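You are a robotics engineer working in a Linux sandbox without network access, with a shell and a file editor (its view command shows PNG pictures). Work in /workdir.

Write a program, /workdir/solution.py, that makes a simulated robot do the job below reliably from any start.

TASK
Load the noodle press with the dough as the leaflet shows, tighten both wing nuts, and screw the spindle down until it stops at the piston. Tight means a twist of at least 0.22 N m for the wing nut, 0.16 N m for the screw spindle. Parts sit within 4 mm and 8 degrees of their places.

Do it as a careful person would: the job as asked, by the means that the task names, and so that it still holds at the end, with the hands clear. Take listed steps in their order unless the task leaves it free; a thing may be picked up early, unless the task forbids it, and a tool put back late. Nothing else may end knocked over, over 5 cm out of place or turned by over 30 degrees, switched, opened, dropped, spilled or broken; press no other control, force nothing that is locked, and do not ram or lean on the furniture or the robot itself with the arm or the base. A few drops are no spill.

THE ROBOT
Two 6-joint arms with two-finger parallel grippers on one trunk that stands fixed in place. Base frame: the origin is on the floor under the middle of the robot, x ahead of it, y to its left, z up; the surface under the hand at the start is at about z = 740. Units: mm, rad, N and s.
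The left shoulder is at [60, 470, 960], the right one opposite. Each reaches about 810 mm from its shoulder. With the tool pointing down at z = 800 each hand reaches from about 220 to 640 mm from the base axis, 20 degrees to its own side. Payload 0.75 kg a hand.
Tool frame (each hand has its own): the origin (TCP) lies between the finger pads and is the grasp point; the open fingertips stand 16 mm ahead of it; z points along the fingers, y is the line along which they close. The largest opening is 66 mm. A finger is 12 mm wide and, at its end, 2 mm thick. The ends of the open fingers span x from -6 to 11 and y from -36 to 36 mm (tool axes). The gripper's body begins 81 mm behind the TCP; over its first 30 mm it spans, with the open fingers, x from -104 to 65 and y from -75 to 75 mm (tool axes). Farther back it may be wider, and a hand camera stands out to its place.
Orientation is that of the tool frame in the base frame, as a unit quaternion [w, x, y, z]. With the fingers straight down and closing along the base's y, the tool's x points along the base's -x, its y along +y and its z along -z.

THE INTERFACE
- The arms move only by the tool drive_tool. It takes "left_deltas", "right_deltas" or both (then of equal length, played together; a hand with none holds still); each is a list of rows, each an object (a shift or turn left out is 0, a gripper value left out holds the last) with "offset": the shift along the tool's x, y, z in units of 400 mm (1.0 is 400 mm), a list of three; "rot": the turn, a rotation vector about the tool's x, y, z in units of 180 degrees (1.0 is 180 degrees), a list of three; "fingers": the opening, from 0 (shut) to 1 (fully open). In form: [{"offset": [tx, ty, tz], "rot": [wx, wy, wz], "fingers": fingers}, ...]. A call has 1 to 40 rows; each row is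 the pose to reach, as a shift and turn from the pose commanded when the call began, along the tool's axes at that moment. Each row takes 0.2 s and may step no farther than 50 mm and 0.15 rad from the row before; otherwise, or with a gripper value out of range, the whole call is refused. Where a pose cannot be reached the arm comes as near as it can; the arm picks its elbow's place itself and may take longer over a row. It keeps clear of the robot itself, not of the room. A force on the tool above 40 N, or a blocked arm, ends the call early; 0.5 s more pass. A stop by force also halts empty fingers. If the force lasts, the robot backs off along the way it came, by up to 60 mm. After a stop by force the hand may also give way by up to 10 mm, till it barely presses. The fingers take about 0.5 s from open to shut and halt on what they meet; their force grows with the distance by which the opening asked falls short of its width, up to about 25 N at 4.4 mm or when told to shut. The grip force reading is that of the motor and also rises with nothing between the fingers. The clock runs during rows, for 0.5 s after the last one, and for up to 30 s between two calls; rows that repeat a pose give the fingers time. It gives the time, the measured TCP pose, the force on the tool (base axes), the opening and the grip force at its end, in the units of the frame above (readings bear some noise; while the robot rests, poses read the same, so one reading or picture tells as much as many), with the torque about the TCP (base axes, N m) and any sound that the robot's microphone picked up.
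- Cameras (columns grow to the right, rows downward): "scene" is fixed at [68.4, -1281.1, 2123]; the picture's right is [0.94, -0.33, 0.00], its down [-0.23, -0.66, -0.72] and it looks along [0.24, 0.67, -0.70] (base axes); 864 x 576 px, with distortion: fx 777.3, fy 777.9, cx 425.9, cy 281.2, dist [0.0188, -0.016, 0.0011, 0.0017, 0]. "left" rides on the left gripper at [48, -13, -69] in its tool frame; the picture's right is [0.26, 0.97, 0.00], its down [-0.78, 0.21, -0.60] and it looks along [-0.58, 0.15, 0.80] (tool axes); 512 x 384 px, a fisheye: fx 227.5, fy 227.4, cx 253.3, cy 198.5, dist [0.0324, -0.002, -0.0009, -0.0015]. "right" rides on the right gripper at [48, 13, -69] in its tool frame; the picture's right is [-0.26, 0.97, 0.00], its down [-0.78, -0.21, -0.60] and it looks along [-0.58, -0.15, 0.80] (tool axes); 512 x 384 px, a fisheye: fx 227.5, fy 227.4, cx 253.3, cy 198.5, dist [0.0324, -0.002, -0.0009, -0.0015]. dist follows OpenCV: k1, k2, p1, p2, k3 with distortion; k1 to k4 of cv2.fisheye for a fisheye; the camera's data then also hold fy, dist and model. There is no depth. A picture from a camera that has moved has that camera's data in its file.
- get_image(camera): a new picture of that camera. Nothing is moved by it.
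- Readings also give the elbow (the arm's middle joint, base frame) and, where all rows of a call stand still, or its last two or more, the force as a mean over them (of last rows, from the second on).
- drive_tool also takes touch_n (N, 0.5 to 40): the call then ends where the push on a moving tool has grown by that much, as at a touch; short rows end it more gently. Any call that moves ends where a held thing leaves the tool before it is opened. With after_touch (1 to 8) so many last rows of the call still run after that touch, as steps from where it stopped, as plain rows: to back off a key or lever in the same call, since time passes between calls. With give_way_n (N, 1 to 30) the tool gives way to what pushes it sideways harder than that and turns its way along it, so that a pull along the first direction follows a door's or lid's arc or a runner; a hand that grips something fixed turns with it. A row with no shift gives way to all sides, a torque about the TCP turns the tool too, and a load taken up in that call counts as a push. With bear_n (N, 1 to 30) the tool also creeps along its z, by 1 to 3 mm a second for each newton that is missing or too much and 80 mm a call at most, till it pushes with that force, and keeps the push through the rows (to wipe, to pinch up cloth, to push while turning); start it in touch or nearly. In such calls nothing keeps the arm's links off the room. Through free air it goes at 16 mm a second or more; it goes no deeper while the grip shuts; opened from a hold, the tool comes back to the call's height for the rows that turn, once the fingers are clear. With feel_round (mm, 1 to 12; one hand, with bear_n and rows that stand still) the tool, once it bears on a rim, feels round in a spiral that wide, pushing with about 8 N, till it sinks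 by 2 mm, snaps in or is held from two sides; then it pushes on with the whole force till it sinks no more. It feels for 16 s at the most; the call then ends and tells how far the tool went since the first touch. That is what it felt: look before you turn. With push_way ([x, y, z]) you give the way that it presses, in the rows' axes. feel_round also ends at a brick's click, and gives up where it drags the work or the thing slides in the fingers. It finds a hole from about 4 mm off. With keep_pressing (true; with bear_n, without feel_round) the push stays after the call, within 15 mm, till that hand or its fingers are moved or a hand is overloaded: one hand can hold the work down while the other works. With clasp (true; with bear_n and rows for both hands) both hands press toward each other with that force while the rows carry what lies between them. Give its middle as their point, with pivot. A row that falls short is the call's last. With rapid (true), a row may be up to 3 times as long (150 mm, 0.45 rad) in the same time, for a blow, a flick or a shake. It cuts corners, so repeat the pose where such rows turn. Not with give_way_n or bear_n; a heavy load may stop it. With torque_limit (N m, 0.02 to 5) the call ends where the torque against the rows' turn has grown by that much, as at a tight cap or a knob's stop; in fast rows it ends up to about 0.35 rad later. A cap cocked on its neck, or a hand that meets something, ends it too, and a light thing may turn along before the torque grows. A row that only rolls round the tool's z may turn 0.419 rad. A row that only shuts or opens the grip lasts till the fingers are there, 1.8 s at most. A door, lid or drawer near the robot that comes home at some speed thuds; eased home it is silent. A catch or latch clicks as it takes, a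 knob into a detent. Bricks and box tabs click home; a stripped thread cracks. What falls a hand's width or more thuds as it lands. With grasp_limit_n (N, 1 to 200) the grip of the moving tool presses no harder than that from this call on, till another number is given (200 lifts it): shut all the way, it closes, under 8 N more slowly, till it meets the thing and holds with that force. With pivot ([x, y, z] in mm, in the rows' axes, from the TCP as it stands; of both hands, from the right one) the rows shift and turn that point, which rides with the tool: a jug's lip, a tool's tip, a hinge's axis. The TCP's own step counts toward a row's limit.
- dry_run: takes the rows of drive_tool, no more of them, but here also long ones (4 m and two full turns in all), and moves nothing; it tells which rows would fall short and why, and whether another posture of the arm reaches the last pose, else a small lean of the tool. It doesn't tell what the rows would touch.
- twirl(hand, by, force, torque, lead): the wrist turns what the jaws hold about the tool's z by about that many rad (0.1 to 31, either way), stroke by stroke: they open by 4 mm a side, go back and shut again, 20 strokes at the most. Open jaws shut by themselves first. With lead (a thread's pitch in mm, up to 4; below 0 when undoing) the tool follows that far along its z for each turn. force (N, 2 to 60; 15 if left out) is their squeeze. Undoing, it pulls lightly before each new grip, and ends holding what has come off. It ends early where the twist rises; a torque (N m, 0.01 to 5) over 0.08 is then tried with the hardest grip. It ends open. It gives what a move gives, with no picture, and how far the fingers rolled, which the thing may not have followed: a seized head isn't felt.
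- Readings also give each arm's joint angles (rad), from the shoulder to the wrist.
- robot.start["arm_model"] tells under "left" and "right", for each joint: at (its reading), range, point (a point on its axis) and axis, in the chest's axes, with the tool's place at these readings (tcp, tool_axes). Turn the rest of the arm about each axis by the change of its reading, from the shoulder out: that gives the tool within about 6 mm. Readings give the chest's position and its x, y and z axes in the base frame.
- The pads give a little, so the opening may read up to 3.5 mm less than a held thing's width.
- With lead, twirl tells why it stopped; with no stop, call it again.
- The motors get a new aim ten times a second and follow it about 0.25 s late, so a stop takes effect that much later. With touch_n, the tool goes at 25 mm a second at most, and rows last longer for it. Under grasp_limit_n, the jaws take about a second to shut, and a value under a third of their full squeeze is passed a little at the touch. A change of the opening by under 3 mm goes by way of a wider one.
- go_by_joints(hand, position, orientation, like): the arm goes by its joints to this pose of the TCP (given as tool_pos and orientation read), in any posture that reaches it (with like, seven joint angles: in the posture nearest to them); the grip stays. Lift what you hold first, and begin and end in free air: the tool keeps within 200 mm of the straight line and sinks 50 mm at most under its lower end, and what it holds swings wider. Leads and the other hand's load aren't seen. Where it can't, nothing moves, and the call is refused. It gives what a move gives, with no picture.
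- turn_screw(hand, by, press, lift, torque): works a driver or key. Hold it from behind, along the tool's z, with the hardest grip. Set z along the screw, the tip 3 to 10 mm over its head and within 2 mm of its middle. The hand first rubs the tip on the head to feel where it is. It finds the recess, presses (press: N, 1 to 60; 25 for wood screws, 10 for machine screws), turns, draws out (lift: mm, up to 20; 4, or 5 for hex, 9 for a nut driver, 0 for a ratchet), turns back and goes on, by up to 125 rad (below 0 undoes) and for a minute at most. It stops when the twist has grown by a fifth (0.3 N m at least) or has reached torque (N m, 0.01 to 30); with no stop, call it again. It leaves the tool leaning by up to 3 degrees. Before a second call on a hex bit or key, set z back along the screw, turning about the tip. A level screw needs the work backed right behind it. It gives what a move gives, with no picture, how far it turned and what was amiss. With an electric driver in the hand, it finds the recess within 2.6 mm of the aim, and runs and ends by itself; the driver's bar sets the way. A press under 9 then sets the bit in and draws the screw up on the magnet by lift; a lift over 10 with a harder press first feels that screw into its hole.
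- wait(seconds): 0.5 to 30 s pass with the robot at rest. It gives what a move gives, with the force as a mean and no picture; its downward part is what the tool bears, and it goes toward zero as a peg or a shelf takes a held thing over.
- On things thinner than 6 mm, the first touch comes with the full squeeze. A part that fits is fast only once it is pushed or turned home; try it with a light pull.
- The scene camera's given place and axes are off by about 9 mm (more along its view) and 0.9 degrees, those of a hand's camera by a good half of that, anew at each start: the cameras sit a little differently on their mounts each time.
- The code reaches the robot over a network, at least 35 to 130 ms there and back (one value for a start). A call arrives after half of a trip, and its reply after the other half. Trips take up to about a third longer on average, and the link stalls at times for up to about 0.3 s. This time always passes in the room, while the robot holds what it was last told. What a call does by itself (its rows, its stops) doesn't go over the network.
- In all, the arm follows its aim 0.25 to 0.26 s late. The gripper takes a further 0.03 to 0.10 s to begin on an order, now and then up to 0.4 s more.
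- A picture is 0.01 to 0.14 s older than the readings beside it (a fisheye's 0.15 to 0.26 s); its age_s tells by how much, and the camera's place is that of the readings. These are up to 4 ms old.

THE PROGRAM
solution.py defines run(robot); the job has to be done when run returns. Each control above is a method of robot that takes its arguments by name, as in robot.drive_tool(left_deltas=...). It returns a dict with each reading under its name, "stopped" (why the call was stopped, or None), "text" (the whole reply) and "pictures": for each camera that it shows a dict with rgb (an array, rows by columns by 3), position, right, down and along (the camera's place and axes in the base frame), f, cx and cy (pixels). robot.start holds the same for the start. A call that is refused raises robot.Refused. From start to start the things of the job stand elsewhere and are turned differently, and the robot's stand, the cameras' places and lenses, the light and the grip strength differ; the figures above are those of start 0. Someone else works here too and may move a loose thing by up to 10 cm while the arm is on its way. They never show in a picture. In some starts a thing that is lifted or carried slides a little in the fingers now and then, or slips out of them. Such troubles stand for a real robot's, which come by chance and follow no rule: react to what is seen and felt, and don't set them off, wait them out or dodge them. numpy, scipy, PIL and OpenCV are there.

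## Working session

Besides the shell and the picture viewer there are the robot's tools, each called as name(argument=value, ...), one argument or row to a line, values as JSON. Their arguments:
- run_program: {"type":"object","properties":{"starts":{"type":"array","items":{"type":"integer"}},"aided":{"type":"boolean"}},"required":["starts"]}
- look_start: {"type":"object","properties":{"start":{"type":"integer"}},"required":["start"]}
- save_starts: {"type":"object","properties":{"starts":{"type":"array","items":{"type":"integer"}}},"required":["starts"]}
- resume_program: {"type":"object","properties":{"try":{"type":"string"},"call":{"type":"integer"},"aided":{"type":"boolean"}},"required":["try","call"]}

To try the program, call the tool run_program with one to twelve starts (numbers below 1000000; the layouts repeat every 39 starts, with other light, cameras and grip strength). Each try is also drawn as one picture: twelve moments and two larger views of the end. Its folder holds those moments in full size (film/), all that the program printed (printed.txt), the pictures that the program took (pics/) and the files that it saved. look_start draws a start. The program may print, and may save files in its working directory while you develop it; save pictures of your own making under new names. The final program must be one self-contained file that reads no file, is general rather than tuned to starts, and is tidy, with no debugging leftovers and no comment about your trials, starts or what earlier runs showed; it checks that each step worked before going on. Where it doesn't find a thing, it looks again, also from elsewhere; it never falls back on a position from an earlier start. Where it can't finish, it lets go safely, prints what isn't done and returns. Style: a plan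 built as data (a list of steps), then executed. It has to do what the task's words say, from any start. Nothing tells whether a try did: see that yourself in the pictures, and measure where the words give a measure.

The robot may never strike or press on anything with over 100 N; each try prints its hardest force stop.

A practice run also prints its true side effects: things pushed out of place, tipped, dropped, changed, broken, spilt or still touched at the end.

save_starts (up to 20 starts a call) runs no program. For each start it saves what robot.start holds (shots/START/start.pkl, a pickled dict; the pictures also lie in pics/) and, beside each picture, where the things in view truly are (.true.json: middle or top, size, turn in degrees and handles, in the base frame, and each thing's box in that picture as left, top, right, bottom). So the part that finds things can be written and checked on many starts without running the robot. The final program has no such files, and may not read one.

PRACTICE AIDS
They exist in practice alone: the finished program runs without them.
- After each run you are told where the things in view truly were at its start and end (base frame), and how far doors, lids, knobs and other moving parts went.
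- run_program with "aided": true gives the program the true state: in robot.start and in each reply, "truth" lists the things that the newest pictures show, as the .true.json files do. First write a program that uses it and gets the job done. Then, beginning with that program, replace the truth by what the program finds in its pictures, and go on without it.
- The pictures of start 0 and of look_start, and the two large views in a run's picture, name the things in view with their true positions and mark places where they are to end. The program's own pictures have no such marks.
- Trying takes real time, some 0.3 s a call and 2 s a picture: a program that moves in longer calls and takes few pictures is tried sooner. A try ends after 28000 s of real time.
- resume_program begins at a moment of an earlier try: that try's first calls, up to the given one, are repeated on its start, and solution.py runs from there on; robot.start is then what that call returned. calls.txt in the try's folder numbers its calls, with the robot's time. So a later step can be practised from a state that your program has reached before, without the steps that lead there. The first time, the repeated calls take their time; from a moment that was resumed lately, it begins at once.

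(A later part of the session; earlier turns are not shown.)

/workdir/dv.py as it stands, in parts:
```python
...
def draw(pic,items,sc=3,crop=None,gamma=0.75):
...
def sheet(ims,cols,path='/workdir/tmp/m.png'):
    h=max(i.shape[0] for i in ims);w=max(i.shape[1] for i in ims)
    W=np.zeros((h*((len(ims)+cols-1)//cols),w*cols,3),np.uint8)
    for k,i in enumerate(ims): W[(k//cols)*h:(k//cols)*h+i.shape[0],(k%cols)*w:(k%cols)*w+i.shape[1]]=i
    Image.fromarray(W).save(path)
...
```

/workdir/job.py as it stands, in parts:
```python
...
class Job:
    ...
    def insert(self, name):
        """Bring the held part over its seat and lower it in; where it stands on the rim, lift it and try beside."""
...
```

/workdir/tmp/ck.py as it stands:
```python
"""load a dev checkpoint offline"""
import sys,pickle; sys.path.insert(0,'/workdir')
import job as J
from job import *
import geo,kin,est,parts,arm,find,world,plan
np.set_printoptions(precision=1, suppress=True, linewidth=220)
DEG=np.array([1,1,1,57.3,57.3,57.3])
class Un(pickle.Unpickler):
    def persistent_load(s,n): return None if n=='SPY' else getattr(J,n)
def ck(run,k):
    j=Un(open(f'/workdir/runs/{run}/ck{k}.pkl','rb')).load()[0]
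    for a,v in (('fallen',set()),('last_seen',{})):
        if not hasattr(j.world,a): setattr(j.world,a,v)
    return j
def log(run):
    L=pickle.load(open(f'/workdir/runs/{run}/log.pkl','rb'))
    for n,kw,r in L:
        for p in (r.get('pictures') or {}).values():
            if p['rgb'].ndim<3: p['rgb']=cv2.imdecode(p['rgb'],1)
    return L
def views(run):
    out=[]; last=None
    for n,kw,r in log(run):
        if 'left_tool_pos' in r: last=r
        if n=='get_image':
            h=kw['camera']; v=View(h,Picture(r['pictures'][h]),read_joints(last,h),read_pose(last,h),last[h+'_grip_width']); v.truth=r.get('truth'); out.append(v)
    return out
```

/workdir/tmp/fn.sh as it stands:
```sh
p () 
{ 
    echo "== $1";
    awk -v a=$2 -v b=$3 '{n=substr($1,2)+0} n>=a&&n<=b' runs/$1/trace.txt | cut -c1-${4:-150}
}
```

run_program(
  starts=[0,1,4,6,8,17,21,22,24,28],
  aided=true,
)

```text
start 0: the program ran to its end; ended at 1666 s after 600 calls; force stops 0; side effects: press nut on the floor; picture: runs/042_start0/film.png
truly, at the start (base frame, mm): noodle disc middle [627.0, 275.0, 782.0], turned 66.0 degrees; press barrel middle [388.0, 220.0, 775.0], turned 83.0 degrees; rice dough roll middle [346.0, 27.0, 762.0], turned 26.0 degrees; piston middle [423.0, -141.0, 762.0], turned -70.0 degrees; bridge bar middle [435.0, -387.0, 750.0], turned 45.0 degrees; wing nut middle [460.0, -259.0, 752.0], turned 53.0 degrees; wing nut middle [620.0, -210.0, 752.0], turned 143.0 degrees; screw spindle middle [603.0, 220.0, 786.0], turned -24.0 degrees; press stand middle [544.0, 20.0, 844.0], turned -90.0 degrees; steel saucer middle [420.0, 340.0, 745.0], turned 90.0 degrees; parts block middle [615.0, 247.0, 760.0], turned -114.0 degrees
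truly, at the end (base frame, mm): press barrel middle [388.0, -78.0, 862.0], turned -21.0 degrees; piston middle [388.0, -79.0, 894.0], turned 21.0 degrees; bridge bar middle [387.0, -78.0, 931.0], turned 110.0 degrees; wing nut middle [368.0, -24.0, 947.0], turned -118.0 degrees; screw spindle middle [603.0, 220.0, 786.0], turned -24.0 degrees; steel saucer middle [420.0, 340.0, 745.0], turned 90.0 degrees; press stand middle [411.0, -71.0, 844.0], turned -71.0 degrees; parts block middle [615.0, 247.0, 760.0], turned -114.0 degrees
drop disc 19 48 [380.  228.4 862.2]
  #44 trouble: dropped on purpose
drop barrel 7 14 [459.6  27.2 894.5]
  #82 trouble: dropped on purpose
drop dough 1 11 [327.5  57.4 814.8]
  #119 trouble: dropped on purpose
drop piston 5 12 [429.9 -29.8 892.6]
  #158 trouble: dropped on purpose
drop bar 8 15 [ 494.5 -145.9  918.7]
  #220 trouble: dropped on purpose
drop nut 1 10 17 [ 368.9 -131.7  982.4]
  #258 trouble: dropped on purpose
  #294 trouble: the nut 1 lies where no hand can take hold of it
  #405 trouble: the nut 2 is not where it was
  #439 trouble: the nut 2 lies where no hand can take hold of it
  #471 trouble: the nut 2 lies where no hand can take hold of it
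  #503 trouble: the nut 2 lies where no hand can take hold of it
  #535 trouble: the nut 2 lies where no hand can take hold of it
  #567 trouble: the nut 2 lies where no hand can take hold of it
FAILED set the second wing nut on its stud the nut 2 lies where no hand can take hold of it
0@0 1@4 2@33 3@70 4@109 5@146 6@189 7@208 8@247 9@320 10@401 end@600 t1666 cpu920 pics208

start 1: the program ran to its end; ended at 643 s after 257 calls; force stops 0; side effects: none; picture: runs/042_start1/film.png
truly, at the start (base frame, mm): noodle disc middle [487.0, 247.0, 782.0], turned 130.0 degrees; press barrel middle [327.0, 129.0, 775.0], turned 129.0 degrees; rice dough roll middle [341.0, 29.0, 762.0], turned -78.0 degrees; piston middle [392.0, -276.0, 762.0], turned -158.0 degrees; bridge bar middle [508.0, -220.0, 750.0], turned 95.0 degrees; wing nut middle [389.0, -364.0, 752.0], turned -179.0 degrees; wing nut middle [539.0, -337.0, 752.0], turned 48.0 degrees; screw spindle middle [525.0, 201.0, 786.0], turned 40.0 degrees; press stand middle [494.0, 20.0, 844.0], turned -90.0 degrees; parts block middle [506.0, 224.0, 760.0], turned -50.0 degrees; steel saucer middle [370.0, 340.0, 745.0], turned 90.0 degrees
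truly, at the end (base frame, mm): press barrel middle [471.0, 19.0, 862.0], turned 135.0 degrees; rice dough roll middle [472.0, 21.0, 849.0], turned 136.0 degrees; piston middle [283.0, -143.0, 757.0], turned -20.0 degrees; bridge bar middle [508.0, -220.0, 750.0], turned 95.0 degrees; wing nut middle [389.0, -364.0, 752.0], turned -179.0 degrees; wing nut middle [539.0, -337.0, 752.0], turned 48.0 degrees; screw spindle middle [525.0, 201.0, 786.0], turned 42.0 degrees; steel saucer middle [370.0, 340.0, 745.0], turned 90.0 degrees; parts block middle [506.0, 224.0, 760.0], turned -50.0 degrees
drop disc 7 15 [383.6  53.6 892.8]
  #44 trouble: dropped on purpose
  #60 trouble: the disc is not where it was
drop barrel 1 11 [344.  107.5 833.6]
  #100 trouble: dropped on purpose
drop dough 3 10 [385.5  10.4 886. ]
  #136 trouble: dropped on purpose
drop piston 4 14 [ 382.6 -121.4  838.6]
  #175 trouble: dropped on purpose
  #193 trouble: stopped in row 11 (right hand): the held thing left the tool; the commanded pose is now the measured one
  #229 trouble: the piston lies where no hand can take hold of it
  #235 trouble: the piston lies where no hand can take hold of it
  #242 trouble: the piston lies where no hand can take hold of it
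  #249 trouble: the piston lies where no hand can take hold of it
FAILED set the piston on the dough the piston lies where no hand can take hold of it
0@0 1@4 2@33 3@88 4@126 5@164 end@257 t643 cpu203 pics93

start 4: the program ran to its end; ended at 1157 s after 539 calls; force stops 0; side effects: press spindle was dropped, not set down; press bridge was dropped, not set down; press barrel was dropped, not set down; press die was dropped, not set down; picture: runs/042_start4/film.png
truly, at the start (base frame, mm): noodle disc middle [559.0, 244.0, 782.0], turned 63.0 degrees; press barrel middle [441.0, 329.0, 775.0], turned -95.0 degrees; rice dough roll middle [290.0, -57.0, 762.0], turned 172.0 degrees; piston middle [316.0, -261.0, 762.0], turned 74.0 degrees; bridge bar middle [461.0, -400.0, 750.0], turned 159.0 degrees; wing nut middle [515.0, -182.0, 752.0], turned -90.0 degrees; wing nut middle [362.0, -321.0, 752.0], turned 179.0 degrees; screw spindle middle [531.0, 190.0, 786.0], turned -27.0 degrees; press stand middle [444.0, -30.0, 844.0], turned -90.0 degrees; steel saucer middle [320.0, 290.0, 745.0], turned 90.0 degrees; parts block middle [545.0, 217.0, 760.0], turned -117.0 degrees; leaflet middle [673.0, -211.0, 873.0], turned -85.0 degrees
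truly, at the end (base frame, mm): press barrel middle [379.0, -68.0, 862.0], turned -109.0 degrees; piston middle [379.0, -67.0, 894.0], turned 64.0 degrees; bridge bar middle [379.0, -67.0, 931.0], turned -78.0 degrees; wing nut middle [367.0, -11.0, 947.0], turned -70.0 degrees; wing nut middle [391.0, -124.0, 947.0], turned -133.0 degrees; screw spindle middle [379.0, -67.0, 974.0], turned -58.0 degrees; press stand middle [403.0, -62.0, 844.0], turned -78.0 degrees; leaflet middle [673.0, -211.0, 873.0], turned -85.0 degrees; parts block middle [545.0, 219.0, 760.0], turned -118.0 degrees
drop disc 11 43 [433.3 255.5 894.9]
  #44 trouble: dropped on purpose
drop barrel 9 17 [354.2  31.9 897.5]
  #86 trouble: dropped on purpose
drop dough 1 10 [302.9 -46.4 834.9]
  #124 trouble: dropped on purpose
  #136 trouble: the dough is not where it was
drop piston 5 12 [ 347.2 -111.7  898.5]
  #174 trouble: dropped on purpose
drop bar 7 17 [ 499.4 -178.   902.1]
  #231 trouble: dropped on purpose
drop nut 1 3 12 [491.4 -96.5 865.5]
  #269 trouble: dropped on purpose
drop spindle 7 13 [448.7  -9.9 934.7]
  #511 trouble: dropped on purpose
0@0 1@4 2@33 3@74 4@112 5@163 6@201 7@219 8@258 9@307 10@390 11@409 12@498 end@539 t1157 cpu354 pics132

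start 6: the program ran to its end; ended at 662 s after 235 calls; force stops 0; side effects: none; picture: runs/042_start6/film.png
truly, at the start (base frame, mm): noodle disc middle [576.0, 330.0, 782.0], turned 102.0 degrees; press barrel middle [316.0, 149.0, 775.0], turned 85.0 degrees; rice dough roll middle [414.0, 474.0, 762.0], turned 160.0 degrees; piston middle [411.0, -186.0, 762.0], turned -58.0 degrees; bridge bar middle [303.0, -178.0, 750.0], turned 91.0 degrees; wing nut middle [465.0, -265.0, 752.0], turned -166.0 degrees; wing nut middle [328.0, -446.0, 752.0], turned 155.0 degrees; screw spindle middle [589.0, 271.0, 786.0], turned 12.0 degrees; press stand middle [494.0, 20.0, 844.0], turned -90.0 degrees; steel saucer middle [370.0, 340.0, 745.0], turned 90.0 degrees; parts block middle [583.0, 301.0, 760.0], turned -78.0 degrees; leaflet middle [661.0, -362.0, 873.0], turned -85.0 degrees
truly, at the end (base frame, mm): press barrel middle [470.0, 19.0, 862.0], turned 64.0 degrees; rice dough roll middle [470.0, 20.0, 849.0], turned -27.0 degrees; piston middle [487.0, -20.0, 757.0], turned 89.0 degrees; bridge bar middle [303.0, -178.0, 750.0], turned 91.0 degrees; wing nut middle [465.0, -265.0, 752.0], turned -166.0 degrees; wing nut middle [328.0, -446.0, 752.0], turned 155.0 degrees; screw spindle middle [589.0, 271.0, 786.0], turned 12.0 degrees; steel saucer middle [370.0, 340.0, 745.0], turned 90.0 degrees; parts block middle [583.0, 301.0, 760.0], turned -78.0 degrees; leaflet middle [661.0, -362.0, 873.0], turned -85.0 degrees
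drop disc 24 42 [378.8 225.5 823.7]
  #44 trouble: dropped on purpose
drop barrel 2 12 [343.   93.2 843.3]
  #86 trouble: dropped on purpose
drop dough 13 21 [537.   91.1 919.7]
  #123 trouble: dropped on purpose
drop piston 8 13 [412.   30.9 919.9]
  #164 trouble: dropped on purpose
  #200 trouble: the piston lies where no hand can take hold of it
  #206 trouble: the piston lies where no hand can take hold of it
  #213 trouble: the piston lies where no hand can take hold of it
  #220 trouble: the piston lies where no hand can take hold of it
  #227 trouble: the piston lies where no hand can take hold of it
FAILED set the piston on the dough the piston lies where no hand can take hold of it
0@0 1@4 2@33 3@75 4@112 5@152 end@235 t662 cpu249 pics85

start 8: the program ran to its end; ended at 1241 s after 586 calls; force stops 0; side effects: press block tipped; press bridge was dropped, not set down; press dough was dropped, not set down; press die was dropped, not set down; picture: runs/042_start8/film.png
truly, at the start (base frame, mm): noodle disc middle [523.0, 286.0, 782.0], turned 63.0 degrees; press barrel middle [438.0, 491.0, 775.0], turned 98.0 degrees; rice dough roll middle [304.0, 146.0, 762.0], turned -131.0 degrees; piston middle [277.0, 12.0, 762.0], turned -149.0 degrees; bridge bar middle [370.0, -188.0, 750.0], turned -177.0 degrees; wing nut middle [475.0, -69.0, 752.0], turned 38.0 degrees; wing nut middle [527.0, -277.0, 752.0], turned 167.0 degrees; screw spindle middle [496.0, 233.0, 786.0], turned -27.0 degrees; press stand middle [444.0, 70.0, 844.0], turned -90.0 degrees; parts block middle [510.0, 260.0, 760.0], turned -117.0 degrees; leaflet middle [699.0, -178.0, 873.0], turned -86.0 degrees; steel saucer middle [320.0, 390.0, 745.0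], turned 90.0 degrees
truly, at the end (base frame, mm): press barrel middle [313.0, -52.0, 862.0], turned 29.0 degrees; piston middle [313.0, -53.0, 894.0], turned 18.0 degrees; bridge bar middle [312.0, -51.0, 931.0], turned -91.0 degrees; wing nut middle [313.0, 6.0, 947.0], turned -131.0 degrees; wing nut middle [312.0, -110.0, 947.0], turned -142.0 degrees; screw spindle middle [312.0, -51.0, 974.0], turned -42.0 degrees; press stand middle [337.0, -52.0, 844.0], turned -91.0 degrees; parts block middle [422.0, -36.0, 780.0], turned -62.0 degrees
drop disc 12 19 [352.6  64.2 882.8]
  #44 trouble: dropped on purpose
drop barrel 8 19 [351.5 264.5 869.3]
  #79 trouble: dropped on purpose
drop dough 13 26 [315.4  91.6 891.8]
  #115 trouble: dropped on purpose
  #154 trouble: the piston is not to be made out in the fingers
drop piston 6 37 [301.5  15.4 867.5]
  #174 trouble: dropped on purpose
drop bar 9 16 [399.1 -68.3 948.4]
  #231 trouble: dropped on purpose
drop nut 1 7 20 [421.8 -22.5 900.6]
  #268 trouble: dropped on purpose
drop spindle 1 31 [489.8 205.4 809.1]
  #515 trouble: dropped on purpose
0@0 1@4 2@33 3@68 4@105 5@145 6@201 7@219 8@258 9@297 10@394 11@413 12@502 end@586 t1241 cpu366 pics138

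start 17: the program ran to its end; ended at 1206 s after 562 calls; force stops 0; side effects: none; picture: runs/042_start17/film.png
truly, at the start (base frame, mm): noodle disc middle [450.0, 264.0, 782.0], turned 89.0 degrees; press barrel middle [580.0, 138.0, 775.0], turned 95.0 degrees; rice dough roll middle [379.0, 437.0, 762.0], turned 9.0 degrees; piston middle [283.0, 28.0, 762.0], turned -160.0 degrees; bridge bar middle [523.0, -366.0, 750.0], turned 68.0 degrees; wing nut middle [343.0, -148.0, 752.0], turned -87.0 degrees; wing nut middle [358.0, -208.0, 752.0], turned 18.0 degrees; screw spindle middle [448.0, 204.0, 786.0], turned -1.0 degrees; press stand middle [444.0, 20.0, 844.0], turned -90.0 degrees; parts block middle [449.0, 234.0, 760.0], turned -91.0 degrees; steel saucer middle [320.0, 340.0, 745.0], turned 90.0 degrees
truly, at the end (base frame, mm): press barrel middle [318.0, -40.0, 862.0], turned 82.0 degrees; piston middle [318.0, -40.0, 894.0], turned -137.0 degrees; bridge bar middle [317.0, -39.0, 931.0], turned 104.0 degrees; wing nut middle [303.0, 18.0, 947.0], turned -84.0 degrees; wing nut middle [332.0, -95.0, 947.0], turned 51.0 degrees; screw spindle middle [317.0, -39.0, 974.0], turned 93.0 degrees; press stand middle [341.0, -33.0, 844.0], turned -76.0 degrees; parts block middle [448.0, 235.0, 760.0], turned -91.0 degrees
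drop disc 5 21 [340.9 213.9 831.8]
  #44 trouble: dropped on purpose
drop barrel 5 11 [492.3  48.4 889.9]
  #88 trouble: dropped on purpose
drop dough 9 20 [521.1 181.9 902.6]
  #125 trouble: dropped on purpose
drop piston 2 10 [312.7  12.6 857.8]
  #163 trouble: dropped on purpose
drop bar 3 16 [ 507.9 -268.5  855.7]
  #224 trouble: dropped on purpose
drop nut 1 6 14 [244.5 -62.  929.6]
  #262 trouble: dropped on purpose
drop spindle 2 17 [447.9 157.4 837.4]
  #534 trouble: dropped on purpose
0@0 1@4 2@33 3@76 4@115 5@152 6@193 7@212 8@251 9@322 10@409 11@428 12@519 end@562 t1206 cpu283 pics135

start 21: the program ran to its end; ended at 535 s after 206 calls; force stops 0; side effects: none; picture: runs/042_start21/film.png
truly, at the start (base frame, mm): noodle disc middle [548.0, 270.0, 782.0], turned 92.0 degrees; press barrel middle [289.0, 69.0, 775.0], turned 38.0 degrees; rice dough roll middle [350.0, 422.0, 762.0], turned -100.0 degrees; piston middle [305.0, -191.0, 762.0], turned -10.0 degrees; bridge bar middle [478.0, -220.0, 750.0], turned 121.0 degrees; wing nut middle [308.0, -272.0, 752.0], turned 23.0 degrees; wing nut middle [418.0, -345.0, 752.0], turned 45.0 degrees; screw spindle middle [549.0, 210.0, 786.0], turned 2.0 degrees; press stand middle [444.0, -30.0, 844.0], turned -90.0 degrees; steel saucer middle [320.0, 290.0, 745.0], turned 90.0 degrees; parts block middle [548.0, 240.0, 760.0], turned -88.0 degrees
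truly, at the end (base frame, mm): press barrel middle [420.0, -30.0, 862.0], turned 22.0 degrees; rice dough roll middle [446.0, 416.0, 762.0], turned -14.0 degrees; piston middle [305.0, -191.0, 762.0], turned -10.0 degrees; bridge bar middle [478.0, -220.0, 750.0], turned 121.0 degrees; wing nut middle [308.0, -272.0, 752.0], turned 23.0 degrees; wing nut middle [418.0, -345.0, 752.0], turned 45.0 degrees; screw spindle middle [549.0, 210.0, 786.0], turned 2.0 degrees; steel saucer middle [320.0, 290.0, 745.0], turned 90.0 degrees; parts block middle [548.0, 240.0, 760.0], turned -88.0 degrees; press stand middle [444.0, -30.0, 844.0], turned -90.0 degrees
drop disc 27 43 [331.2 128.9 882.2]
  #44 trouble: dropped on purpose
drop barrel 2 9 [308.8  30.1 855.3]
  #87 trouble: dropped on purpose
  #120 trouble: the dough is not where it was
drop dough 7 22 [466.6 286.9 875.1]
  #139 trouble: dropped on purpose
  #153 trouble: the dough is not where it was
  #166 trouble: the dough is not where it was
  #179 trouble: the dough is not where it was
  #192 trouble: the dough is not where it was
FAILED put the dough into the barrel the dough is not where it was
0@0 1@4 2@33 3@76 4@116 end@206 t535 cpu147 pics71

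start 22: the program ran to its end; ended at 1094 s after 509 calls; force stops 0; side effects: none; picture: runs/042_start22/film.png
truly, at the start (base frame, mm): noodle disc middle [567.0, 311.0, 782.0], turned 83.0 degrees; press barrel middle [350.0, 116.0, 775.0], turned 73.0 degrees; rice dough roll middle [347.0, -51.0, 762.0], turned -177.0 degrees; piston middle [303.0, -202.0, 762.0], turned 95.0 degrees; bridge bar middle [529.0, -346.0, 750.0], turned -171.0 degrees; wing nut middle [481.0, -191.0, 752.0], turned 139.0 degrees; wing nut middle [343.0, -294.0, 752.0], turned 72.0 degrees; screw spindle middle [559.0, 251.0, 786.0], turned -7.0 degrees; press stand middle [494.0, 20.0, 844.0], turned -90.0 degrees; steel saucer middle [370.0, 340.0, 745.0], turned 90.0 degrees
truly, at the end (base frame, mm): press barrel middle [369.0, -78.0, 862.0], turned 77.0 degrees; piston middle [370.0, -79.0, 894.0], turned 106.0 degrees; bridge bar middle [369.0, -79.0, 931.0], turned -92.0 degrees; wing nut middle [367.0, -137.0, 947.0], turned -141.0 degrees; screw spindle middle [369.0, -79.0, 974.0], turned -41.0 degrees; press stand middle [393.0, -80.0, 844.0], turned -92.0 degrees
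drop disc 15 42 [378.7 259.6 833.8]
  #44 trouble: dropped on purpose
drop barrel 2 11 [363.4  61.3 849.1]
  #82 trouble: dropped on purpose
drop dough 4 11 [410.1 -28.3 910.6]
  #118 trouble: dropped on purpose
drop piston 1 13 [ 324.1 -170.9  822.3]
  #164 trouble: dropped on purpose
  #176 trouble: the piston is not where it was
drop bar 1 15 [ 522.5 -305.6  828.3]
  #233 trouble: dropped on purpose
drop nut 1 3 14 [ 413.8 -212.9  852.5]
  #270 trouble: dropped on purpose
drop spindle 5 16 [522.8  71.8 865.7]
  #482 trouble: dropped on purpose
0@0 1@4 2@33 3@70 4@108 5@152 6@202 7@221 8@260 9@298 10@366 11@385 12@469 end@509 t1094 cpu291 pics132

start 24: the program ran to its end; ended at 706 s after 250 calls; force stops 0; side effects: press barrel is still touched; picture: runs/042_start24/film.png
truly, at the start (base frame, mm): noodle disc middle [539.0, 322.0, 782.0], turned 115.0 degrees; press barrel middle [318.0, 76.0, 775.0], turned 102.0 degrees; rice dough roll middle [504.0, 460.0, 762.0], turned -137.0 degrees; piston middle [298.0, -62.0, 762.0], turned 62.0 degrees; bridge bar middle [353.0, -267.0, 750.0], turned 124.0 degrees; wing nut middle [443.0, -254.0, 752.0], turned 70.0 degrees; wing nut middle [532.0, -323.0, 752.0], turned 129.0 degrees; screw spindle middle [564.0, 267.0, 786.0], turned 25.0 degrees; press stand middle [494.0, 70.0, 844.0], turned -90.0 degrees; steel saucer middle [370.0, 390.0, 745.0], turned 90.0 degrees; parts block middle [551.0, 294.0, 760.0], turned -65.0 degrees; leaflet middle [734.0, -160.0, 873.0], turned -86.0 degrees
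truly, at the end (base frame, mm): noodle disc middle [470.0, 70.0, 825.0], turned -118.0 degrees; press barrel middle [212.0, 115.0, 770.0], turned 9.0 degrees; rice dough roll middle [504.0, 460.0, 762.0], turned -137.0 degrees; piston middle [298.0, -62.0, 762.0], turned 62.0 degrees; bridge bar middle [353.0, -267.0, 750.0], turned 124.0 degrees; wing nut middle [443.0, -254.0, 752.0], turned 70.0 degrees; wing nut middle [532.0, -323.0, 752.0], turned 129.0 degrees; screw spindle middle [562.0, 263.0, 786.0], turned 42.0 degrees; steel saucer middle [370.0, 390.0, 745.0], turned 90.0 degrees; parts block middle [551.0, 293.0, 760.0], turned -65.0 degrees; press stand middle [494.0, 70.0, 844.0], turned -90.0 degrees
drop disc 6 32 [526.5 243.  982.1]
  #44 trouble: dropped on purpose
  #64 trouble: stopped in row 14 (left hand): the held thing left the tool; the commanded pose is now the measured one
drop barrel 4 10 [396.9  57.3 888.3]
  #103 trouble: dropped on purpose
  #114 trouble: the barrel is not where it was
  #146 trouble: the barrel is not to be seen
  #178 trouble: the barrel is not to be seen
  #210 trouble: the barrel is not to be seen
  #242 trouble: the barrel is not to be seen
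FAILED stand the barrel on the disc the barrel lies where no hand can take hold of it
0@0 1@4 2@33 3@92 end@250 t706 cpu278 pics102

start 28: the program ran to its end; ended at 559 s after 217 calls; force stops 0; side effects: none; picture: runs/042_start28/film.png
truly, at the start (base frame, mm): noodle disc middle [498.0, 335.0, 782.0], turned 96.0 degrees; press barrel middle [304.0, 30.0, 775.0], turned 40.0 degrees; rice dough roll middle [627.0, 162.0, 762.0], turned 159.0 degrees; piston middle [284.0, -67.0, 762.0], turned 7.0 degrees; bridge bar middle [525.0, -264.0, 750.0], turned -9.0 degrees; wing nut middle [276.0, -181.0, 752.0], turned -16.0 degrees; wing nut middle [393.0, -423.0, 752.0], turned 172.0 degrees; screw spindle middle [505.0, 275.0, 786.0], turned 6.0 degrees; press stand middle [494.0, 20.0, 844.0], turned -90.0 degrees; steel saucer middle [370.0, 340.0, 745.0], turned 90.0 degrees; parts block middle [501.0, 305.0, 760.0], turned -84.0 degrees
truly, at the end (base frame, mm): press barrel middle [471.0, 20.0, 862.0], turned 64.0 degrees; rice dough roll middle [471.0, 17.0, 849.0], turned 146.0 degrees; piston middle [382.0, -100.0, 762.0], turned 157.0 degrees; bridge bar middle [525.0, -264.0, 750.0], turned -9.0 degrees; wing nut middle [276.0, -181.0, 752.0], turned -16.0 degrees; wing nut middle [393.0, -423.0, 752.0], turned 172.0 degrees; screw spindle middle [505.0, 275.0, 786.0], turned 6.0 degrees; steel saucer middle [367.0, 339.0, 745.0], turned 88.0 degrees; parts block middle [501.0, 305.0, 760.0], turned -84.0 degrees
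drop disc 2 38 [440.2 323.8 849. ]
  #44 trouble: dropped on purpose
drop barrel 4 10 [398.3   4.  891.9]
  #80 trouble: dropped on purpose
drop dough 7 45 [608.3 128.5 923.6]
  #117 trouble: dropped on purpose
  #132 trouble: the dough is not where it was
drop piston 12 40 [358.4 -57.6 886.5]
  #172 trouble: dropped on purpose
  #181 trouble: the piston lies where no hand can take hold of it
  #188 trouble: the piston lies where no hand can take hold of it
  #195 trouble: the piston lies where no hand can take hold of it
  #202 trouble: the piston lies where no hand can take hold of it
  #209 trouble: the piston lies where no hand can take hold of it
FAILED set the piston on the dough the piston lies where no hand can take hold of it
0@0 1@4 2@33 3@68 4@106 5@161 end@217 t559 cpu177 pics79
```

```bash
cd /workdir; . tmp/fn.sh; p 042_start28 170 196 150; p 042_start21 139 180 150; p 042_start1 175 236 150 | grep -v alight
```

```text
== 042_start28
#171 t367 TEXT heard: thud
#171 t367 DROP piston 12 40 [358.4 -57.6 886.5]
#172 t368   grip [(0.2, 16.2)] F [[1.7, -2.8, 0.7]]
#172 t368 RECOVER dropped on purpose
#181 t387   sight piston p64 0.70 [ 384.2 -101.8] 138.9 d [ 0.1 -0.2] TRUE [382.0, -100.0] z0.0 yaw157.0 tilt180
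#181 t387   sight piston p64 0.56 [ 384.1 -101.6] 138.9 d [-0.1  0.2] TRUE [382.0, -100.0] z0.0 yaw157.0 tilt180
#181 t387   sight piston p64 0.59 [ 384.  -101.5] 138.9 d [-0.1  0.2] TRUE [382.0, -100.0] z0.0 yaw157.0 tilt180
#181 t387  find piston True
#181 t387 RECOVER the piston lies where no hand can take hold of it
#188 t418   sight piston p67 0.79 [ 383.4 -102.2] 146.0 d [-0.1 -0.3] TRUE [382.0, -100.0] z0.0 yaw157.0 tilt180
#188 t418   sight piston p67 0.62 [ 383.5 -102. ] 146.0 d [0.1 0.2] TRUE [382.0, -100.0] z0.0 yaw157.0 tilt180
#188 t418   sight piston p67 0.60 [ 383.4 -101.9] 146.0 d [-0.1  0.1] TRUE [382.0, -100.0] z0.0 yaw157.0 tilt180
#188 t418  find piston True
#188 t418 RECOVER the piston lies where no hand can take hold of it
#195 t448   sight piston p70 0.78 [ 383.6 -102. ] 145.0 d [-0.1 -0.2] TRUE [382.0, -100.0] z0.0 yaw157.0 tilt180
#195 t448   sight piston p70 0.62 [ 383.7 -101.8] 145.0 d [0.1 0.2] TRUE [382.0, -100.0] z0.0 yaw157.0 tilt180
#195 t448   sight piston p70 0.62 [ 383.7 -101.8] 145.0 d [ 0. -0.] TRUE [382.0, -100.0] z0.0 yaw157.0 tilt180
#195 t448  find piston True
#195 t448 RECOVER the piston lies where no hand can take hold of it
== 042_start21
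#139 t301   grip [(0.0, 23.4)] F [[-6.0, 1.6, 0.0]]
#139 t301 RECOVER dropped on purpose
#148 t319   sight dough p49 0.96 [441.8 397.7] 165.5 d [0. 0.] TRUE [446.0, 416.0] z-6.0 yaw-14.0 tilt90
#148 t319   sight dough p49 0.98 [441.8 397.6] 165.5 d [-0.1 -0.1] TRUE [446.0, 416.0] z-6.0 yaw-14.0 tilt90
#148 t319   sight dough p49 0.00 [441.8 397.6] 165.5 d [0. 0.] TRUE [446.0, 416.0] z-6.0 yaw-14.0 tilt90
#148 t319  find dough True
#148 t319  plan dough left merit 8.5 lean -35 side 0 yaw 100
#151 t342   sight dough p50 0.92 [452.7 438.1] 76.6 d [0.7 0.8] TRUE [446.0, 416.0] z-6.0 yaw-14.0 tilt90
#152 t346   alight hop30 [-1.  -0.2  0.2  0.2  0.1 -0.4] F [-2.8, 2.3, 3.1]
#153 t346   sight dough p51 0.15 [452.7 438.1] 76.6 d [0. 0.] TRUE [446.0, 416.0] z-6.0 yaw-14.0 tilt90
#153 t346   sight dough p51 0.31 [452.7 438.1] 76.6 d [0. 0.] TRUE [446.0, 416.0] z-6.0 yaw-14.0 tilt90
#153 t346 RECOVER the dough is not where it was
#161 t363   sight dough p54 0.75 [451.9 436.4] -12.3 d [-0.3 -0.3] TRUE [446.0, 416.0] z-6.0 yaw-14.0 tilt90
#161 t363   sight dough p54 0.92 [452.1 436.6] -12.2 d [0.3 0.2] TRUE [446.0, 416.0] z-6.0 yaw-14.0 tilt90
#161 t363   sight dough p54 0.68 [452.2 436.6] -12.2 d [0. 0.] TRUE [446.0, 416.0] z-6.0 yaw-14.0 tilt90
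#161 t363  find dough True
#161 t363  plan dough left merit 8.5 lean -35 side 0 yaw 100
#164 t388   sight dough p55 0.82 [452.4 438.1] -104.6 d [0.3 1.5] TRUE [446.0, 416.0] z-6.0 yaw-14.0 tilt90
#165 t392   alight hop30 [-0.9  0.2  0.4 -0.1  0.2 -0.5] F [-3.5, 2.8, 2.3]
#166 t392   sight dough p56 0.08 [452.4 438.1] -104.6 d [0. 0.] TRUE [446.0, 416.0] z-6.0 yaw-14.0 tilt90
#166 t392   sight dough p56 0.29 [452.4 438.1] -104.6 d [0. 0.] TRUE [446.0, 416.0] z-6.0 yaw-14.0 tilt90
#166 t392 RECOVER the dough is not where it was
#174 t409   sight dough p59 0.76 [452.1 436. ] -12.5 d [-0.2 -0.5] TRUE [446.0, 416.0] z-6.0 yaw-14.0 tilt90
#174 t409   sight dough p59 0.90 [452.3 436.4] -12.4 d [0.2 0.4] TRUE [446.0, 416.0] z-6.0 yaw-14.0 tilt90
#174 t409   sight dough p59 0.69 [452.3 436.4] -12.4 d [0.  0.1] TRUE [446.0, 416.0] z-6.0 yaw-14.0 tilt90
#174 t409  find dough True
#174 t409  plan dough left merit 8.5 lean -35 side 0 yaw 100
#177 t433   sight dough p60 0.81 [452.3 438.3] -104.8 d [0.  1.9] TRUE [446.0, 416.0] z-6.0 yaw-14.0 tilt90
#178 t436   alight hop30 [-1.2  0.8  0.1  0.1  0.  -0.3] F [-3.1, 2.3, 3.5]
#179 t436   sight dough p61 0.14 [452.3 438.3] -104.8 d [0. 0.] TRUE [446.0, 416.0] z-6.0 yaw-14.0 tilt90
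#179 t436   sight dough p61 0.15 [452.3 438.3] -104.8 d [0. 0.] TRUE [446.0, 416.0] z-6.0 yaw-14.0 tilt90
#179 t436 RECOVER the dough is not where it was
== 042_start1
#175 t359   grip [(0.0, 15.3)] F [[-0.5, -0.9, 0.2]]
#175 t359 RECOVER dropped on purpose
#184 t378   sight piston p63 0.82 [ 379.6 -246.6] 0.0 d [-4.4 -2.6] TRUE [380.0, -246.0] z0.0 yaw-160.0 tilt0
#184 t378   sight piston p63 0.81 [ 379.1 -246.7] -0.0 d [-0.6 -0. ] TRUE [380.0, -246.0] z0.0 yaw-160.0 tilt0
#184 t378   sight piston p63 0.72 [ 379.3 -246.9] -0.0 d [ 0.2 -0.3] TRUE [380.0, -246.0] z0.0 yaw-160.0 tilt0
#184 t378  find piston True
#184 t378  plan piston right merit 8.3 lean -28 side 0 yaw -90
#187 t398   sight piston p64 0.80 [ 378.7 -246.9] -75.0 d [-0.6  0. ] TRUE [380.0, -246.0] z0.0 yaw-160.0 tilt0
#189 t401   sight piston p65 0.76 [ 378.8 -247.2] -75.0 d [ 0.1 -0.3] TRUE [380.0, -246.0] z0.0 yaw-160.0 tilt0
#190 t403   grip [(17.4, 21.2)] F [[0.4, 1.4, 2.8]]
#192 t404   held piston p66 0.76 0.76 0.77  d [ 0.1 -0.1 -0.6  0.2 -0.2  0.1]  tilt 0.6 TRUE [380.0, -245.0] z32.0 yaw-160.0 tilt0
#193 t407 STOPPED stopped in row 11 (right hand): the held thing left the tool; the commanded pose is now the measured one
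#193 t407 RECOVER stopped in row 11 (right hand): the held thing left the tool; the commanded pose is now the measured one
#203 t427  find piston False
#229 t485   sight piston p81 0.64 [ 301.4 -141.2] -89.1 d [-0.3 -0.1] TRUE [283.0, -143.0] z-17.0 yaw-20.0 tilt112
#229 t485   sight piston p81 0.57 [ 301.4 -141.2] -89.1 d [0. 0.] TRUE [283.0, -143.0] z-17.0 yaw-20.0 tilt112
#229 t485   sight piston p81 0.66 [ 301.5 -141.2] -89.1 d [ 0.1 -0.1] TRUE [283.0, -143.0] z-17.0 yaw-20.0 tilt112
#229 t485  find piston True
#229 t485 RECOVER the piston lies where no hand can take hold of it
#235 t527   sight piston p84 0.66 [ 303.8 -139.9] -90.8 d [-0.2 -0.5] TRUE [283.0, -143.0] z-17.0 yaw-20.0 tilt112
#235 t527   sight piston p84 0.79 [ 303.9 -139.6] -90.9 d [0.1 0.3] TRUE [283.0, -143.0] z-17.0 yaw-20.0 tilt112
#235 t527   sight piston p84 0.52 [ 304.3 -139.7] -91.0 d [ 0.4 -0.1] TRUE [283.0, -143.0] z-17.0 yaw-20.0 tilt112
#235 t527  find piston True
#235 t527 RECOVER the piston lies where no hand can take hold of it
```

```bash
cd /workdir; . tmp/fn.sh; p 042_start0 256 330 150 | grep -v -E "alight|roll"; p 042_start0 400 440 150;  p 042_start8 502 586 150 | grep -v -E "roll"
```

```text
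== 042_start0
#257 t603 TEXT heard: thud, thud
#257 t603 DROP nut 1 10 17 [ 368.9 -131.7  982.4]
#258 t605 TEXT heard: thud, thud, thud
#258 t605   grip [(0.1, 19.0)] F [[-4.2, -4.5, -1.1]]
#258 t605 RECOVER dropped on purpose
#267 t623  find nut 1 False
#294 t695   sight nut 1 p101 0.71 [ 695.8 -100.3] 16.3 d [ 0.1 -0. ] TRUE [620.0, -210.0] z0.0 yaw143.0 tilt0
#294 t695   sight nut 1 p101 0.73 [ 695.9 -100.3] 16.3 d [0.2 0. ] TRUE [620.0, -210.0] z0.0 yaw143.0 tilt0
#294 t695   sight nut 1 p101 0.25 [ 695.9 -100.3] 16.3 d [0. 0.] TRUE [620.0, -210.0] z0.0 yaw143.0 tilt0
#294 t695  find nut 1 True
#294 t695 RECOVER the nut 1 lies where no hand can take hold of it
#300 t738   sight nut 1 p104 0.82 [ 613.8 -212.1] 142.5 d [-6.2 -8.1] TRUE [620.0, -210.0] z0.0 yaw143.0 tilt0
#300 t738   sight nut 1 p104 0.87 [ 614.  -211.9] 142.4 d [0.2 0.2] TRUE [620.0, -210.0] z0.0 yaw143.0 tilt0
#300 t738   sight nut 1 p104 0.00 [ 614.  -211.9] 142.4 d [0. 0.] TRUE [620.0, -210.0] z0.0 yaw143.0 tilt0
#300 t738  find nut 1 True
#300 t738  plan nut 1 right merit 5.1 lean -21 side 0 yaw -90
#303 t772   sight nut 1 p105 0.83 [ 614.  -212.6] 142.8 d [ 0.  -0.7] TRUE [620.0, -210.0] z0.0 yaw143.0 tilt0
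#305 t777   sight nut 1 p106 0.78 [ 613.9 -212.6] 142.6 d [-0.1  0. ] TRUE [620.0, -210.0] z0.0 yaw143.0 tilt0
#306 t781   grip [(17.3, 24.9)] F [[-5.9, -3.7, 3.0]]
#308 t783   held nut 1 p107 0.61 0.64 0.63  d [-0.2  0.7 -0.   0.  -0.2  0.2]  tilt 0.4 TRUE [621.0, -210.0] z40.0 yaw143.0 tilt1
#310 t792   held nut 1 p108 0.72 0.73 0.72  d [-0.4  0.8 -0.1  0.  -0.2  0.1]  tilt 0.2 TRUE [390.0, -22.0] z232.0 yaw-107.0 tilt0
#310 t792   sight stand p108 0.84 [396.6 -82.5] 12.4 d [-0.6 -0.4] 
#312 t796   held nut 1 p109 0.74 0.74 0.73  d [-0.4  0.8 -0.1  0.  -0.1  0.1]  tilt 0.5 TRUE [388.0, -22.0] z218.0 yaw-107.0 tilt0
#312 t796   sight stand p109 0.86 [396.5 -82.2] 12.4 d [-0.1  0.3] 
#316 t803   held nut 1 p110 0.58 0.59 0.59  d [-0.6  0.8 -0.  -0.1  0.  -0. ]  tilt 0.6 TRUE [381.0, -22.0] z202.0 yaw-106.0 tilt1
#320 t808   sight stand p111 0.48 [392.2 -82.1] 14.7 d [-4.3  0.1] 
#320 t808   rider nut 1 p111 0.74 0.74 0.74  d [-0.9 -0.4  0.5  0.1 -0.1 -1.9] [ -0.9  57.6 202.5] tilt 0.3 TRUE [381.0, -24.0] z202.0 yaw-106.0 tilt0
#320 t808 STEP 9 tighten the first wing nut
#323 t818   sight stand p112 0.74 [390.6 -81.6] 15.2 d [-1.6  0.6] 
#323 t818   rider nut 1 p112 0.59 0.64 0.64  d [ 1.2 -0.   1.3 -0.   0.3 -0.2] [  0.3  57.5 203.8] tilt 0.3 TRUE [381.0, -24.0] z202.0 yaw-106.0 tilt0
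#328 t832   grip [(17.6, 13.8)] F [[4.6, 6.3, 0.1]]
== 042_start0
#401 t983   sight stand p117 0.65 [383.9 -80.8] 19.3 d [-3.9  2.1] 
#401 t983   rider nut 1 p117 0.37 0.62 0.65 MOVED d [-0.6  0.6 -1.1  0.2 -0.8 29.1] [ -0.6  58.6 195.9] tilt 0.8 TRUE [368.0, -24.0] z195.0 yaw-118.0 
#401 t983 STEP 10 set the second wing nut on its stud
#401 t983  plan nut 2 right merit 9.4 lean -21 side 0 yaw 120
#405 t994   sight nut 2 p118 0.01 [ 613.6 -213.5] 143.2 d [0. 0.] TRUE [368.0, -24.0] z195.0 yaw-118.0 tilt0
#405 t994   sight nut 2 p118 0.01 [ 613.6 -213.5] 143.2 d [0. 0.] TRUE [368.0, -24.0] z195.0 yaw-118.0 tilt0
#405 t994 RECOVER the nut 2 is not where it was
#413 t1012  find nut 2 False
#439 t1079   sight nut 2 p133 0.70 [ 692.  -102.5] 15.3 d [-0.  -0.1] TRUE [368.0, -24.0] z195.0 yaw-118.0 tilt0
#439 t1079   sight nut 2 p133 0.75 [ 692.  -102.5] 15.3 d [-0.  -0.1] TRUE [368.0, -24.0] z195.0 yaw-118.0 tilt0
#439 t1079   sight nut 2 p133 0.70 [ 692.  -102.4] 15.3 d [-0.   0.1] TRUE [368.0, -24.0] z195.0 yaw-118.0 tilt0
#439 t1079  find nut 2 True
#439 t1079 RECOVER the nut 2 lies where no hand can take hold of it
== 042_start8
#502 t1064   sight stand p120 0.73 [307.9 -53.4] 0.3 d [ 2.4 -0.1] 
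#502 t1064   rider nut 2 p120 0.44 0.39 0.64 MOVED d [-0.4 -1.9  0.5 -9.7  3.5 29.8] [ -0.4 -59.9 195.6] tilt 10.4 TRUE [312.0, -110.0] z195.0 yaw-142
#502 t1064 STEP 12 set the spindle into the bar
#502 t1064  plan spindle left merit 9.3 lean -21 side 0 yaw 140
#507 t1074   sight spindle p121 0.68 [492.3 233.3] -27.4 d [0.  1.6] TRUE [496.0, 233.0] z0.0 yaw-27.0 tilt0
#508 t1079   alight hop30 [ 0.8 -0.1 -0.1 -0.2 -0.  -0.1] F [0.7, -0.7, 1.8]
#509 t1079   sight spindle p122 0.67 [492.4 233.3] -27.2 d [0. 0.] TRUE [496.0, 233.0] z0.0 yaw-27.0 tilt0
#510 t1082   grip [(17.8, 32.7)] F [[7.4, -3.9, 6.1]]
#512 t1083   held spindle p123 0.67 0.69 0.67  d [-0.3  0.1 -1.1  0.   0.1 -0. ]  tilt 0.1 TRUE [497.0, 233.0] z35.0 yaw-27.0 tilt0
#514 t1086 DROP spindle 1 31 [489.8 205.4 809.1]
#515 t1087   grip [(0.1, 26.1)] F [[0.0, -0.6, -2.4]]
#515 t1087 RECOVER dropped on purpose
#524 t1103   sight spindle p126 0.66 [494.5 228.2] -26.5 d [0.  0.1] TRUE [487.0, 230.0] z1.0 yaw-26.0 tilt15
#524 t1103   sight spindle p126 0.68 [494.3 228.3] -26.4 d [-0.2  0. ] TRUE [487.0, 230.0] z1.0 yaw-26.0 tilt15
#524 t1103   sight spindle p126 0.80 [494.4 228.2] -26.4 d [ 0.1 -0.1] TRUE [487.0, 230.0] z1.0 yaw-26.0 tilt15
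#524 t1103  find spindle True
#524 t1103  plan spindle left merit 9.3 lean -21 side 0 yaw 140
#527 t1138   sight spindle p127 0.64 [493.8 227.3] 153.6 d [-0.6 -0.8] TRUE [487.0, 230.0] z1.0 yaw-26.0 tilt15
#528 t1143   alight hop30 [ 0.2  0.2  0.2 -0.1 -0.   0.1] F [0.0, -1.3, 2.9]
#529 t1143   sight spindle p128 0.64 [493.5 227.3] 153.8 d [-0.3 -0. ] TRUE [487.0, 230.0] z1.0 yaw-26.0 tilt15
#530 t1146   grip [(17.6, 32.9)] F [[-0.8, 0.1, 2.5]]
#532 t1148   held spindle p129 0.53 0.51 0.52  d [ 0.8  0.6 -0.6 -0.   0.   0.1]  tilt 13.6 TRUE [485.0, 232.0] z33.0 yaw-26.0 tilt16
#533 t1152 TEXT heard: thud
#534 t1152   held spindle p130 0.59 0.63 0.63  d [ 0.9  0.5 -0.6  0.1  0.1 -0.1]  tilt 0.5 TRUE [318.0, -50.0] z224.0 yaw-39.0 tilt4
#534 t1152   sight stand p130 0.48 [305.8 -52.4] -0.5 d [-2.1  1. ] 
#535 t1157   alight hop10 [-0.1  2.1 -1.6  0.2  0.2  0.2] F [1.0, -2.4, -1.8]
#536 t1157   held spindle p131 0.61 0.64 0.64  d [ 1.7  0.6 -0.1  0.1  0.6 -0.2]  tilt 0.3 TRUE [315.0, -48.0] z208.0 yaw-40.0 tilt4
#536 t1157   sight stand p131 0.50 [305.3 -52. ] -0.5 d [-0.5  0.4] 
#537 t1162   alight hop15 [ 0.4  0.3  5.9 -0.6 -0.3  0. ] F [4.9, -8.5, 4.6]
#539 t1165   alight hop15 [ 1.  -0.9  5.9 -0.5 -0.3  0.2] F [3.9, -9.4, 4.5]
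#541 t1168   alight hop15 [ 0.4 -0.6  5.8 -0.3 -0.1 -0. ] F [4.6, -9.7, 3.8]
#543 t1171   alight hop10 [-1.2 -1.3  0.7 -0.1  0.1 -0.2] F [4.8, -10.9, 2.0]
#544 t1171   held spindle p132 0.62 0.64 0.65  d [ 0.9  0.5 -0.3  0.1  0.1 -0.1]  tilt 0.8 TRUE [313.0, -50.0] z209.0 yaw-40.0 tilt4
#544 t1171   sight stand p132 0.52 [305.5 -51.5] -1.1 d [0.2 0.5] 
#545 t1175   alight hop15 [-1.7 -1.2  6.  -0.6 -0.2 -0.1] F [3.7, -8.3, 4.3]
#547 t1178   alight hop15 [-0.1 -0.5  6.  -0.4 -0.2  0.1] F [3.2, -8.5, 3.9]
#549 t1181   alight hop15 [ 1.  -0.5  6.2 -0.6 -0.2 -0.1] F [3.6, -8.6, 5.0]
#551 t1184   alight hop10 [ 0.9 -0.9  0.6  0.2  0.2  0.1] F [4.4, -10.9, 1.9]
#552 t1184   held spindle p133 0.63 0.63 0.65  d [ 1.   0.6 -0.2  0.1  0.2 -0.2]  tilt 0.5 TRUE [315.0, -49.0] z209.0 yaw-41.0 tilt4
#552 t1184   sight stand p133 0.54 [305.3 -51.8] -0.8 d [-0.2 -0.3] 
#553 t1189   alight hop15 [ 1.2 -0.1  6.1 -0.6 -0.5 -0.1] F [5.1, -8.3, 4.5]
#555 t1192   alight hop15 [ 0.4 -0.6  6.  -0.5 -0.3 -0.1] F [3.9, -8.7, 3.9]
#557 t1195   alight hop15 [ 0.5 -0.4  5.6 -0.6 -0.2 -0. ] F [4.1, -8.9, 4.4]
#559 t1198   alight hop10 [-1.6 -0.6  0.   0.1  0.  -0.4] F [4.6, -10.9, 1.0]
#560 t1198   held spindle p134 0.65 0.64 0.64  d [ 1.2  0.7 -0.2  0.1  0.3 -0.2]  tilt 0.4 TRUE [313.0, -49.0] z208.0 yaw-41.0 tilt4
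#560 t1198   sight stand p134 0.53 [305.5 -51.7] -0.9 d [0.2 0.1] 
#561 t1203   alight hop15 [ 0.6 -0.2  6.4 -0.5 -0.1  0. ] F [3.5, -8.9, 4.3]
#563 t1206   alight hop15 [ 2.7 -0.3  6.  -0.7 -0.3 -0. ] F [3.7, -8.4, 4.8]
#565 t1209   alight hop15 [ 2.   0.3  6.4 -0.6 -0.3  0.1] F [4.6, -7.7, 3.6]
#567 t1212   alight hop10 [ 0.4 -0.2  0.3  0.  -0.  -0. ] F [4.5, -10.7, 1.6]
#568 t1212   held spindle p135 0.66 0.65 0.66  d [ 1.3  0.6 -0.2  0.1  0.3 -0.3]  tilt 0.3 TRUE [314.0, -48.0] z209.0 yaw-41.0 tilt4
#568 t1212   sight stand p135 0.55 [305.7 -52.1] -0.7 d [ 0.2 -0.4] 
#569 t1216   alight hop15 [ 2.4  0.2  5.7 -0.6 -0.3  0.1] F [4.0, -8.4, 4.2]
#571 t1219   alight hop15 [ 1.4  1.   5.9 -0.5 -0.2  0.3] F [4.9, -9.0, 3.6]
#573 t1222   alight hop15 [ 1.1  0.7  5.8 -0.8 -0.3  0.1] F [3.6, -8.8, 4.5]
#575 t1226   alight hop10 [-0.4 -1.5 -0.5  0.2 -0.  -0.2] F [5.1, -11.9, 1.8]
#576 t1226   held spindle p136 0.62 0.62 0.63  d [ 0.7  0.6 -0.3  0.1 -0.1 -0.2]  tilt 0.6 TRUE [313.0, -50.0] z208.0 yaw-41.0 tilt4
#576 t1226   sight stand p136 0.56 [305.9 -51.5] -1.1 d [0.2 0.5] 
#577 t1230   alight hop15 [ 1.4  0.2  6.1 -0.5 -0.3  0.2] F [3.2, -7.2, 3.0]
#579 t1233   alight hop15 [ 1.9  0.7  6.  -0.6 -0.4  0.2] F [3.8, -8.2, 3.7]
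#581 t1236   alight hop15 [ 0.2 -0.8  2.7 -0.6 -0.1  0.1] F [3.8, -11.1, 2.5]
#582 t1236   held spindle p137 0.61 0.6 0.6  d [ 0.7  0.6 -0.5  0.1 -0.1 -0.2]  tilt 0.8 TRUE [311.0, -51.0] z196.0 yaw-41.0 tilt3
#586 t1241   sight stand p138 0.53 [305.6 -51.9] -0.8 d [-0.3 -0.3] 
#586 t1241   rider spindle p138 0.69 0.73 0.7  d [-0.1 -0.3 -0.2  0.4 -0.3 -1.2] [ -1.    0.6 187.8] tilt 0.1 TRUE [312.0, -51.0] z188.0 yaw-42.0 tilt
```

```bash
cd /workdir; cat dv.py | head -40; cat > tmp/d21.py <<'E'
import sys; sys.path.insert(0,'tmp')
from ck import *
from dv import draw, sheet
V=views('042_start21'); sheet([draw(V[k].picture,[],1.0) for k in (49,50,54,55)],2)
E
python3 tmp/d21.py; ls -t tmp/*.png | head -2
```

```text
import json,pickle
from PIL import Image
from geo import *
np.set_printoptions(precision=2, suppress=True, linewidth=200)
def load(path):
    s=json.load(open(path[:-4]+'.json')); s['rgb']=np.array(Image.open(path).convert('RGB')); return Picture(s)
def draw(pic,items,sc=3,crop=None,gamma=0.75):
    im=(255*(pic.rgb/255.)**gamma).astype(np.uint8)
    if crop is None: crop=(0,0,pic.width,pic.height)
    l,t,r,b=[int(v) for v in crop]; l=max(l,0);t=max(t,0)
    im=cv2.resize(im[t:b,l:r],None,fx=sc,fy=sc,interpolation=cv2.INTER_CUBIC).copy()
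    for px,col in items:
        for u,v in px:
            cv2.circle(im,(int(((u-l+.5)*sc-.5)*16),int(((v-t+.5)*sc-.5)*16)),20,col,-1,cv2.LINE_AA,4)
    return im
def sheet(ims,cols,path='/workdir/tmp/m.png'):
    h=max(i.shape[0] for i in ims);w=max(i.shape[1] for i in ims)
    W=np.zeros((h*((len(ims)+cols-1)//cols),w*cols,3),np.uint8)
    for k,i in enumerate(ims): W[(k//cols)*h:(k//cols)*h+i.shape[0],(k%cols)*w:(k%cols)*w+i.shape[1]]=i
    Image.fromarray(W).save(path)
def truth(s):
    th={}
    for c in ['scene','left','right']:
        for x in json.load(open(f'/workdir/shots/{s%39}/pics/000_{c}.true.json'))['things']: th[(x['name'],tuple(x['centre']))]=x
    return list(th.values())
from kin import *
exec(open('/workdir/dev.py').read())
def shots(run):
    """(hand, Picture, last readings, truth things) for each picture of a dev log"""
    out=[]; last=None
    for n,kw,r in pickle.load(open(f'/workdir/runs/{run}/log.pkl','rb')):
        if 'left_tool_pos' in r: last=r
        if n=='get_image': out.append((kw['camera'],Picture(r['pictures'][kw['camera']]),last,r.get('truth')))
    return out
def bundle(p,free,obs,groups,reaches,verbose=True,psd=5.0):
    """obs: (picture, group key, build(p)->solids, others(pose)->scene). groups: key->[anchor, spread, state]"""
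    p=dict(p); p0=dict(p); keys=list(groups); off={}; n=len(free)
    for k in keys: off[k]=n; n+=groups[k][1].shape[1]
    for reach in reaches:
        rows=[]; cache={}
tmp/m.png
tmp/m1.png
```

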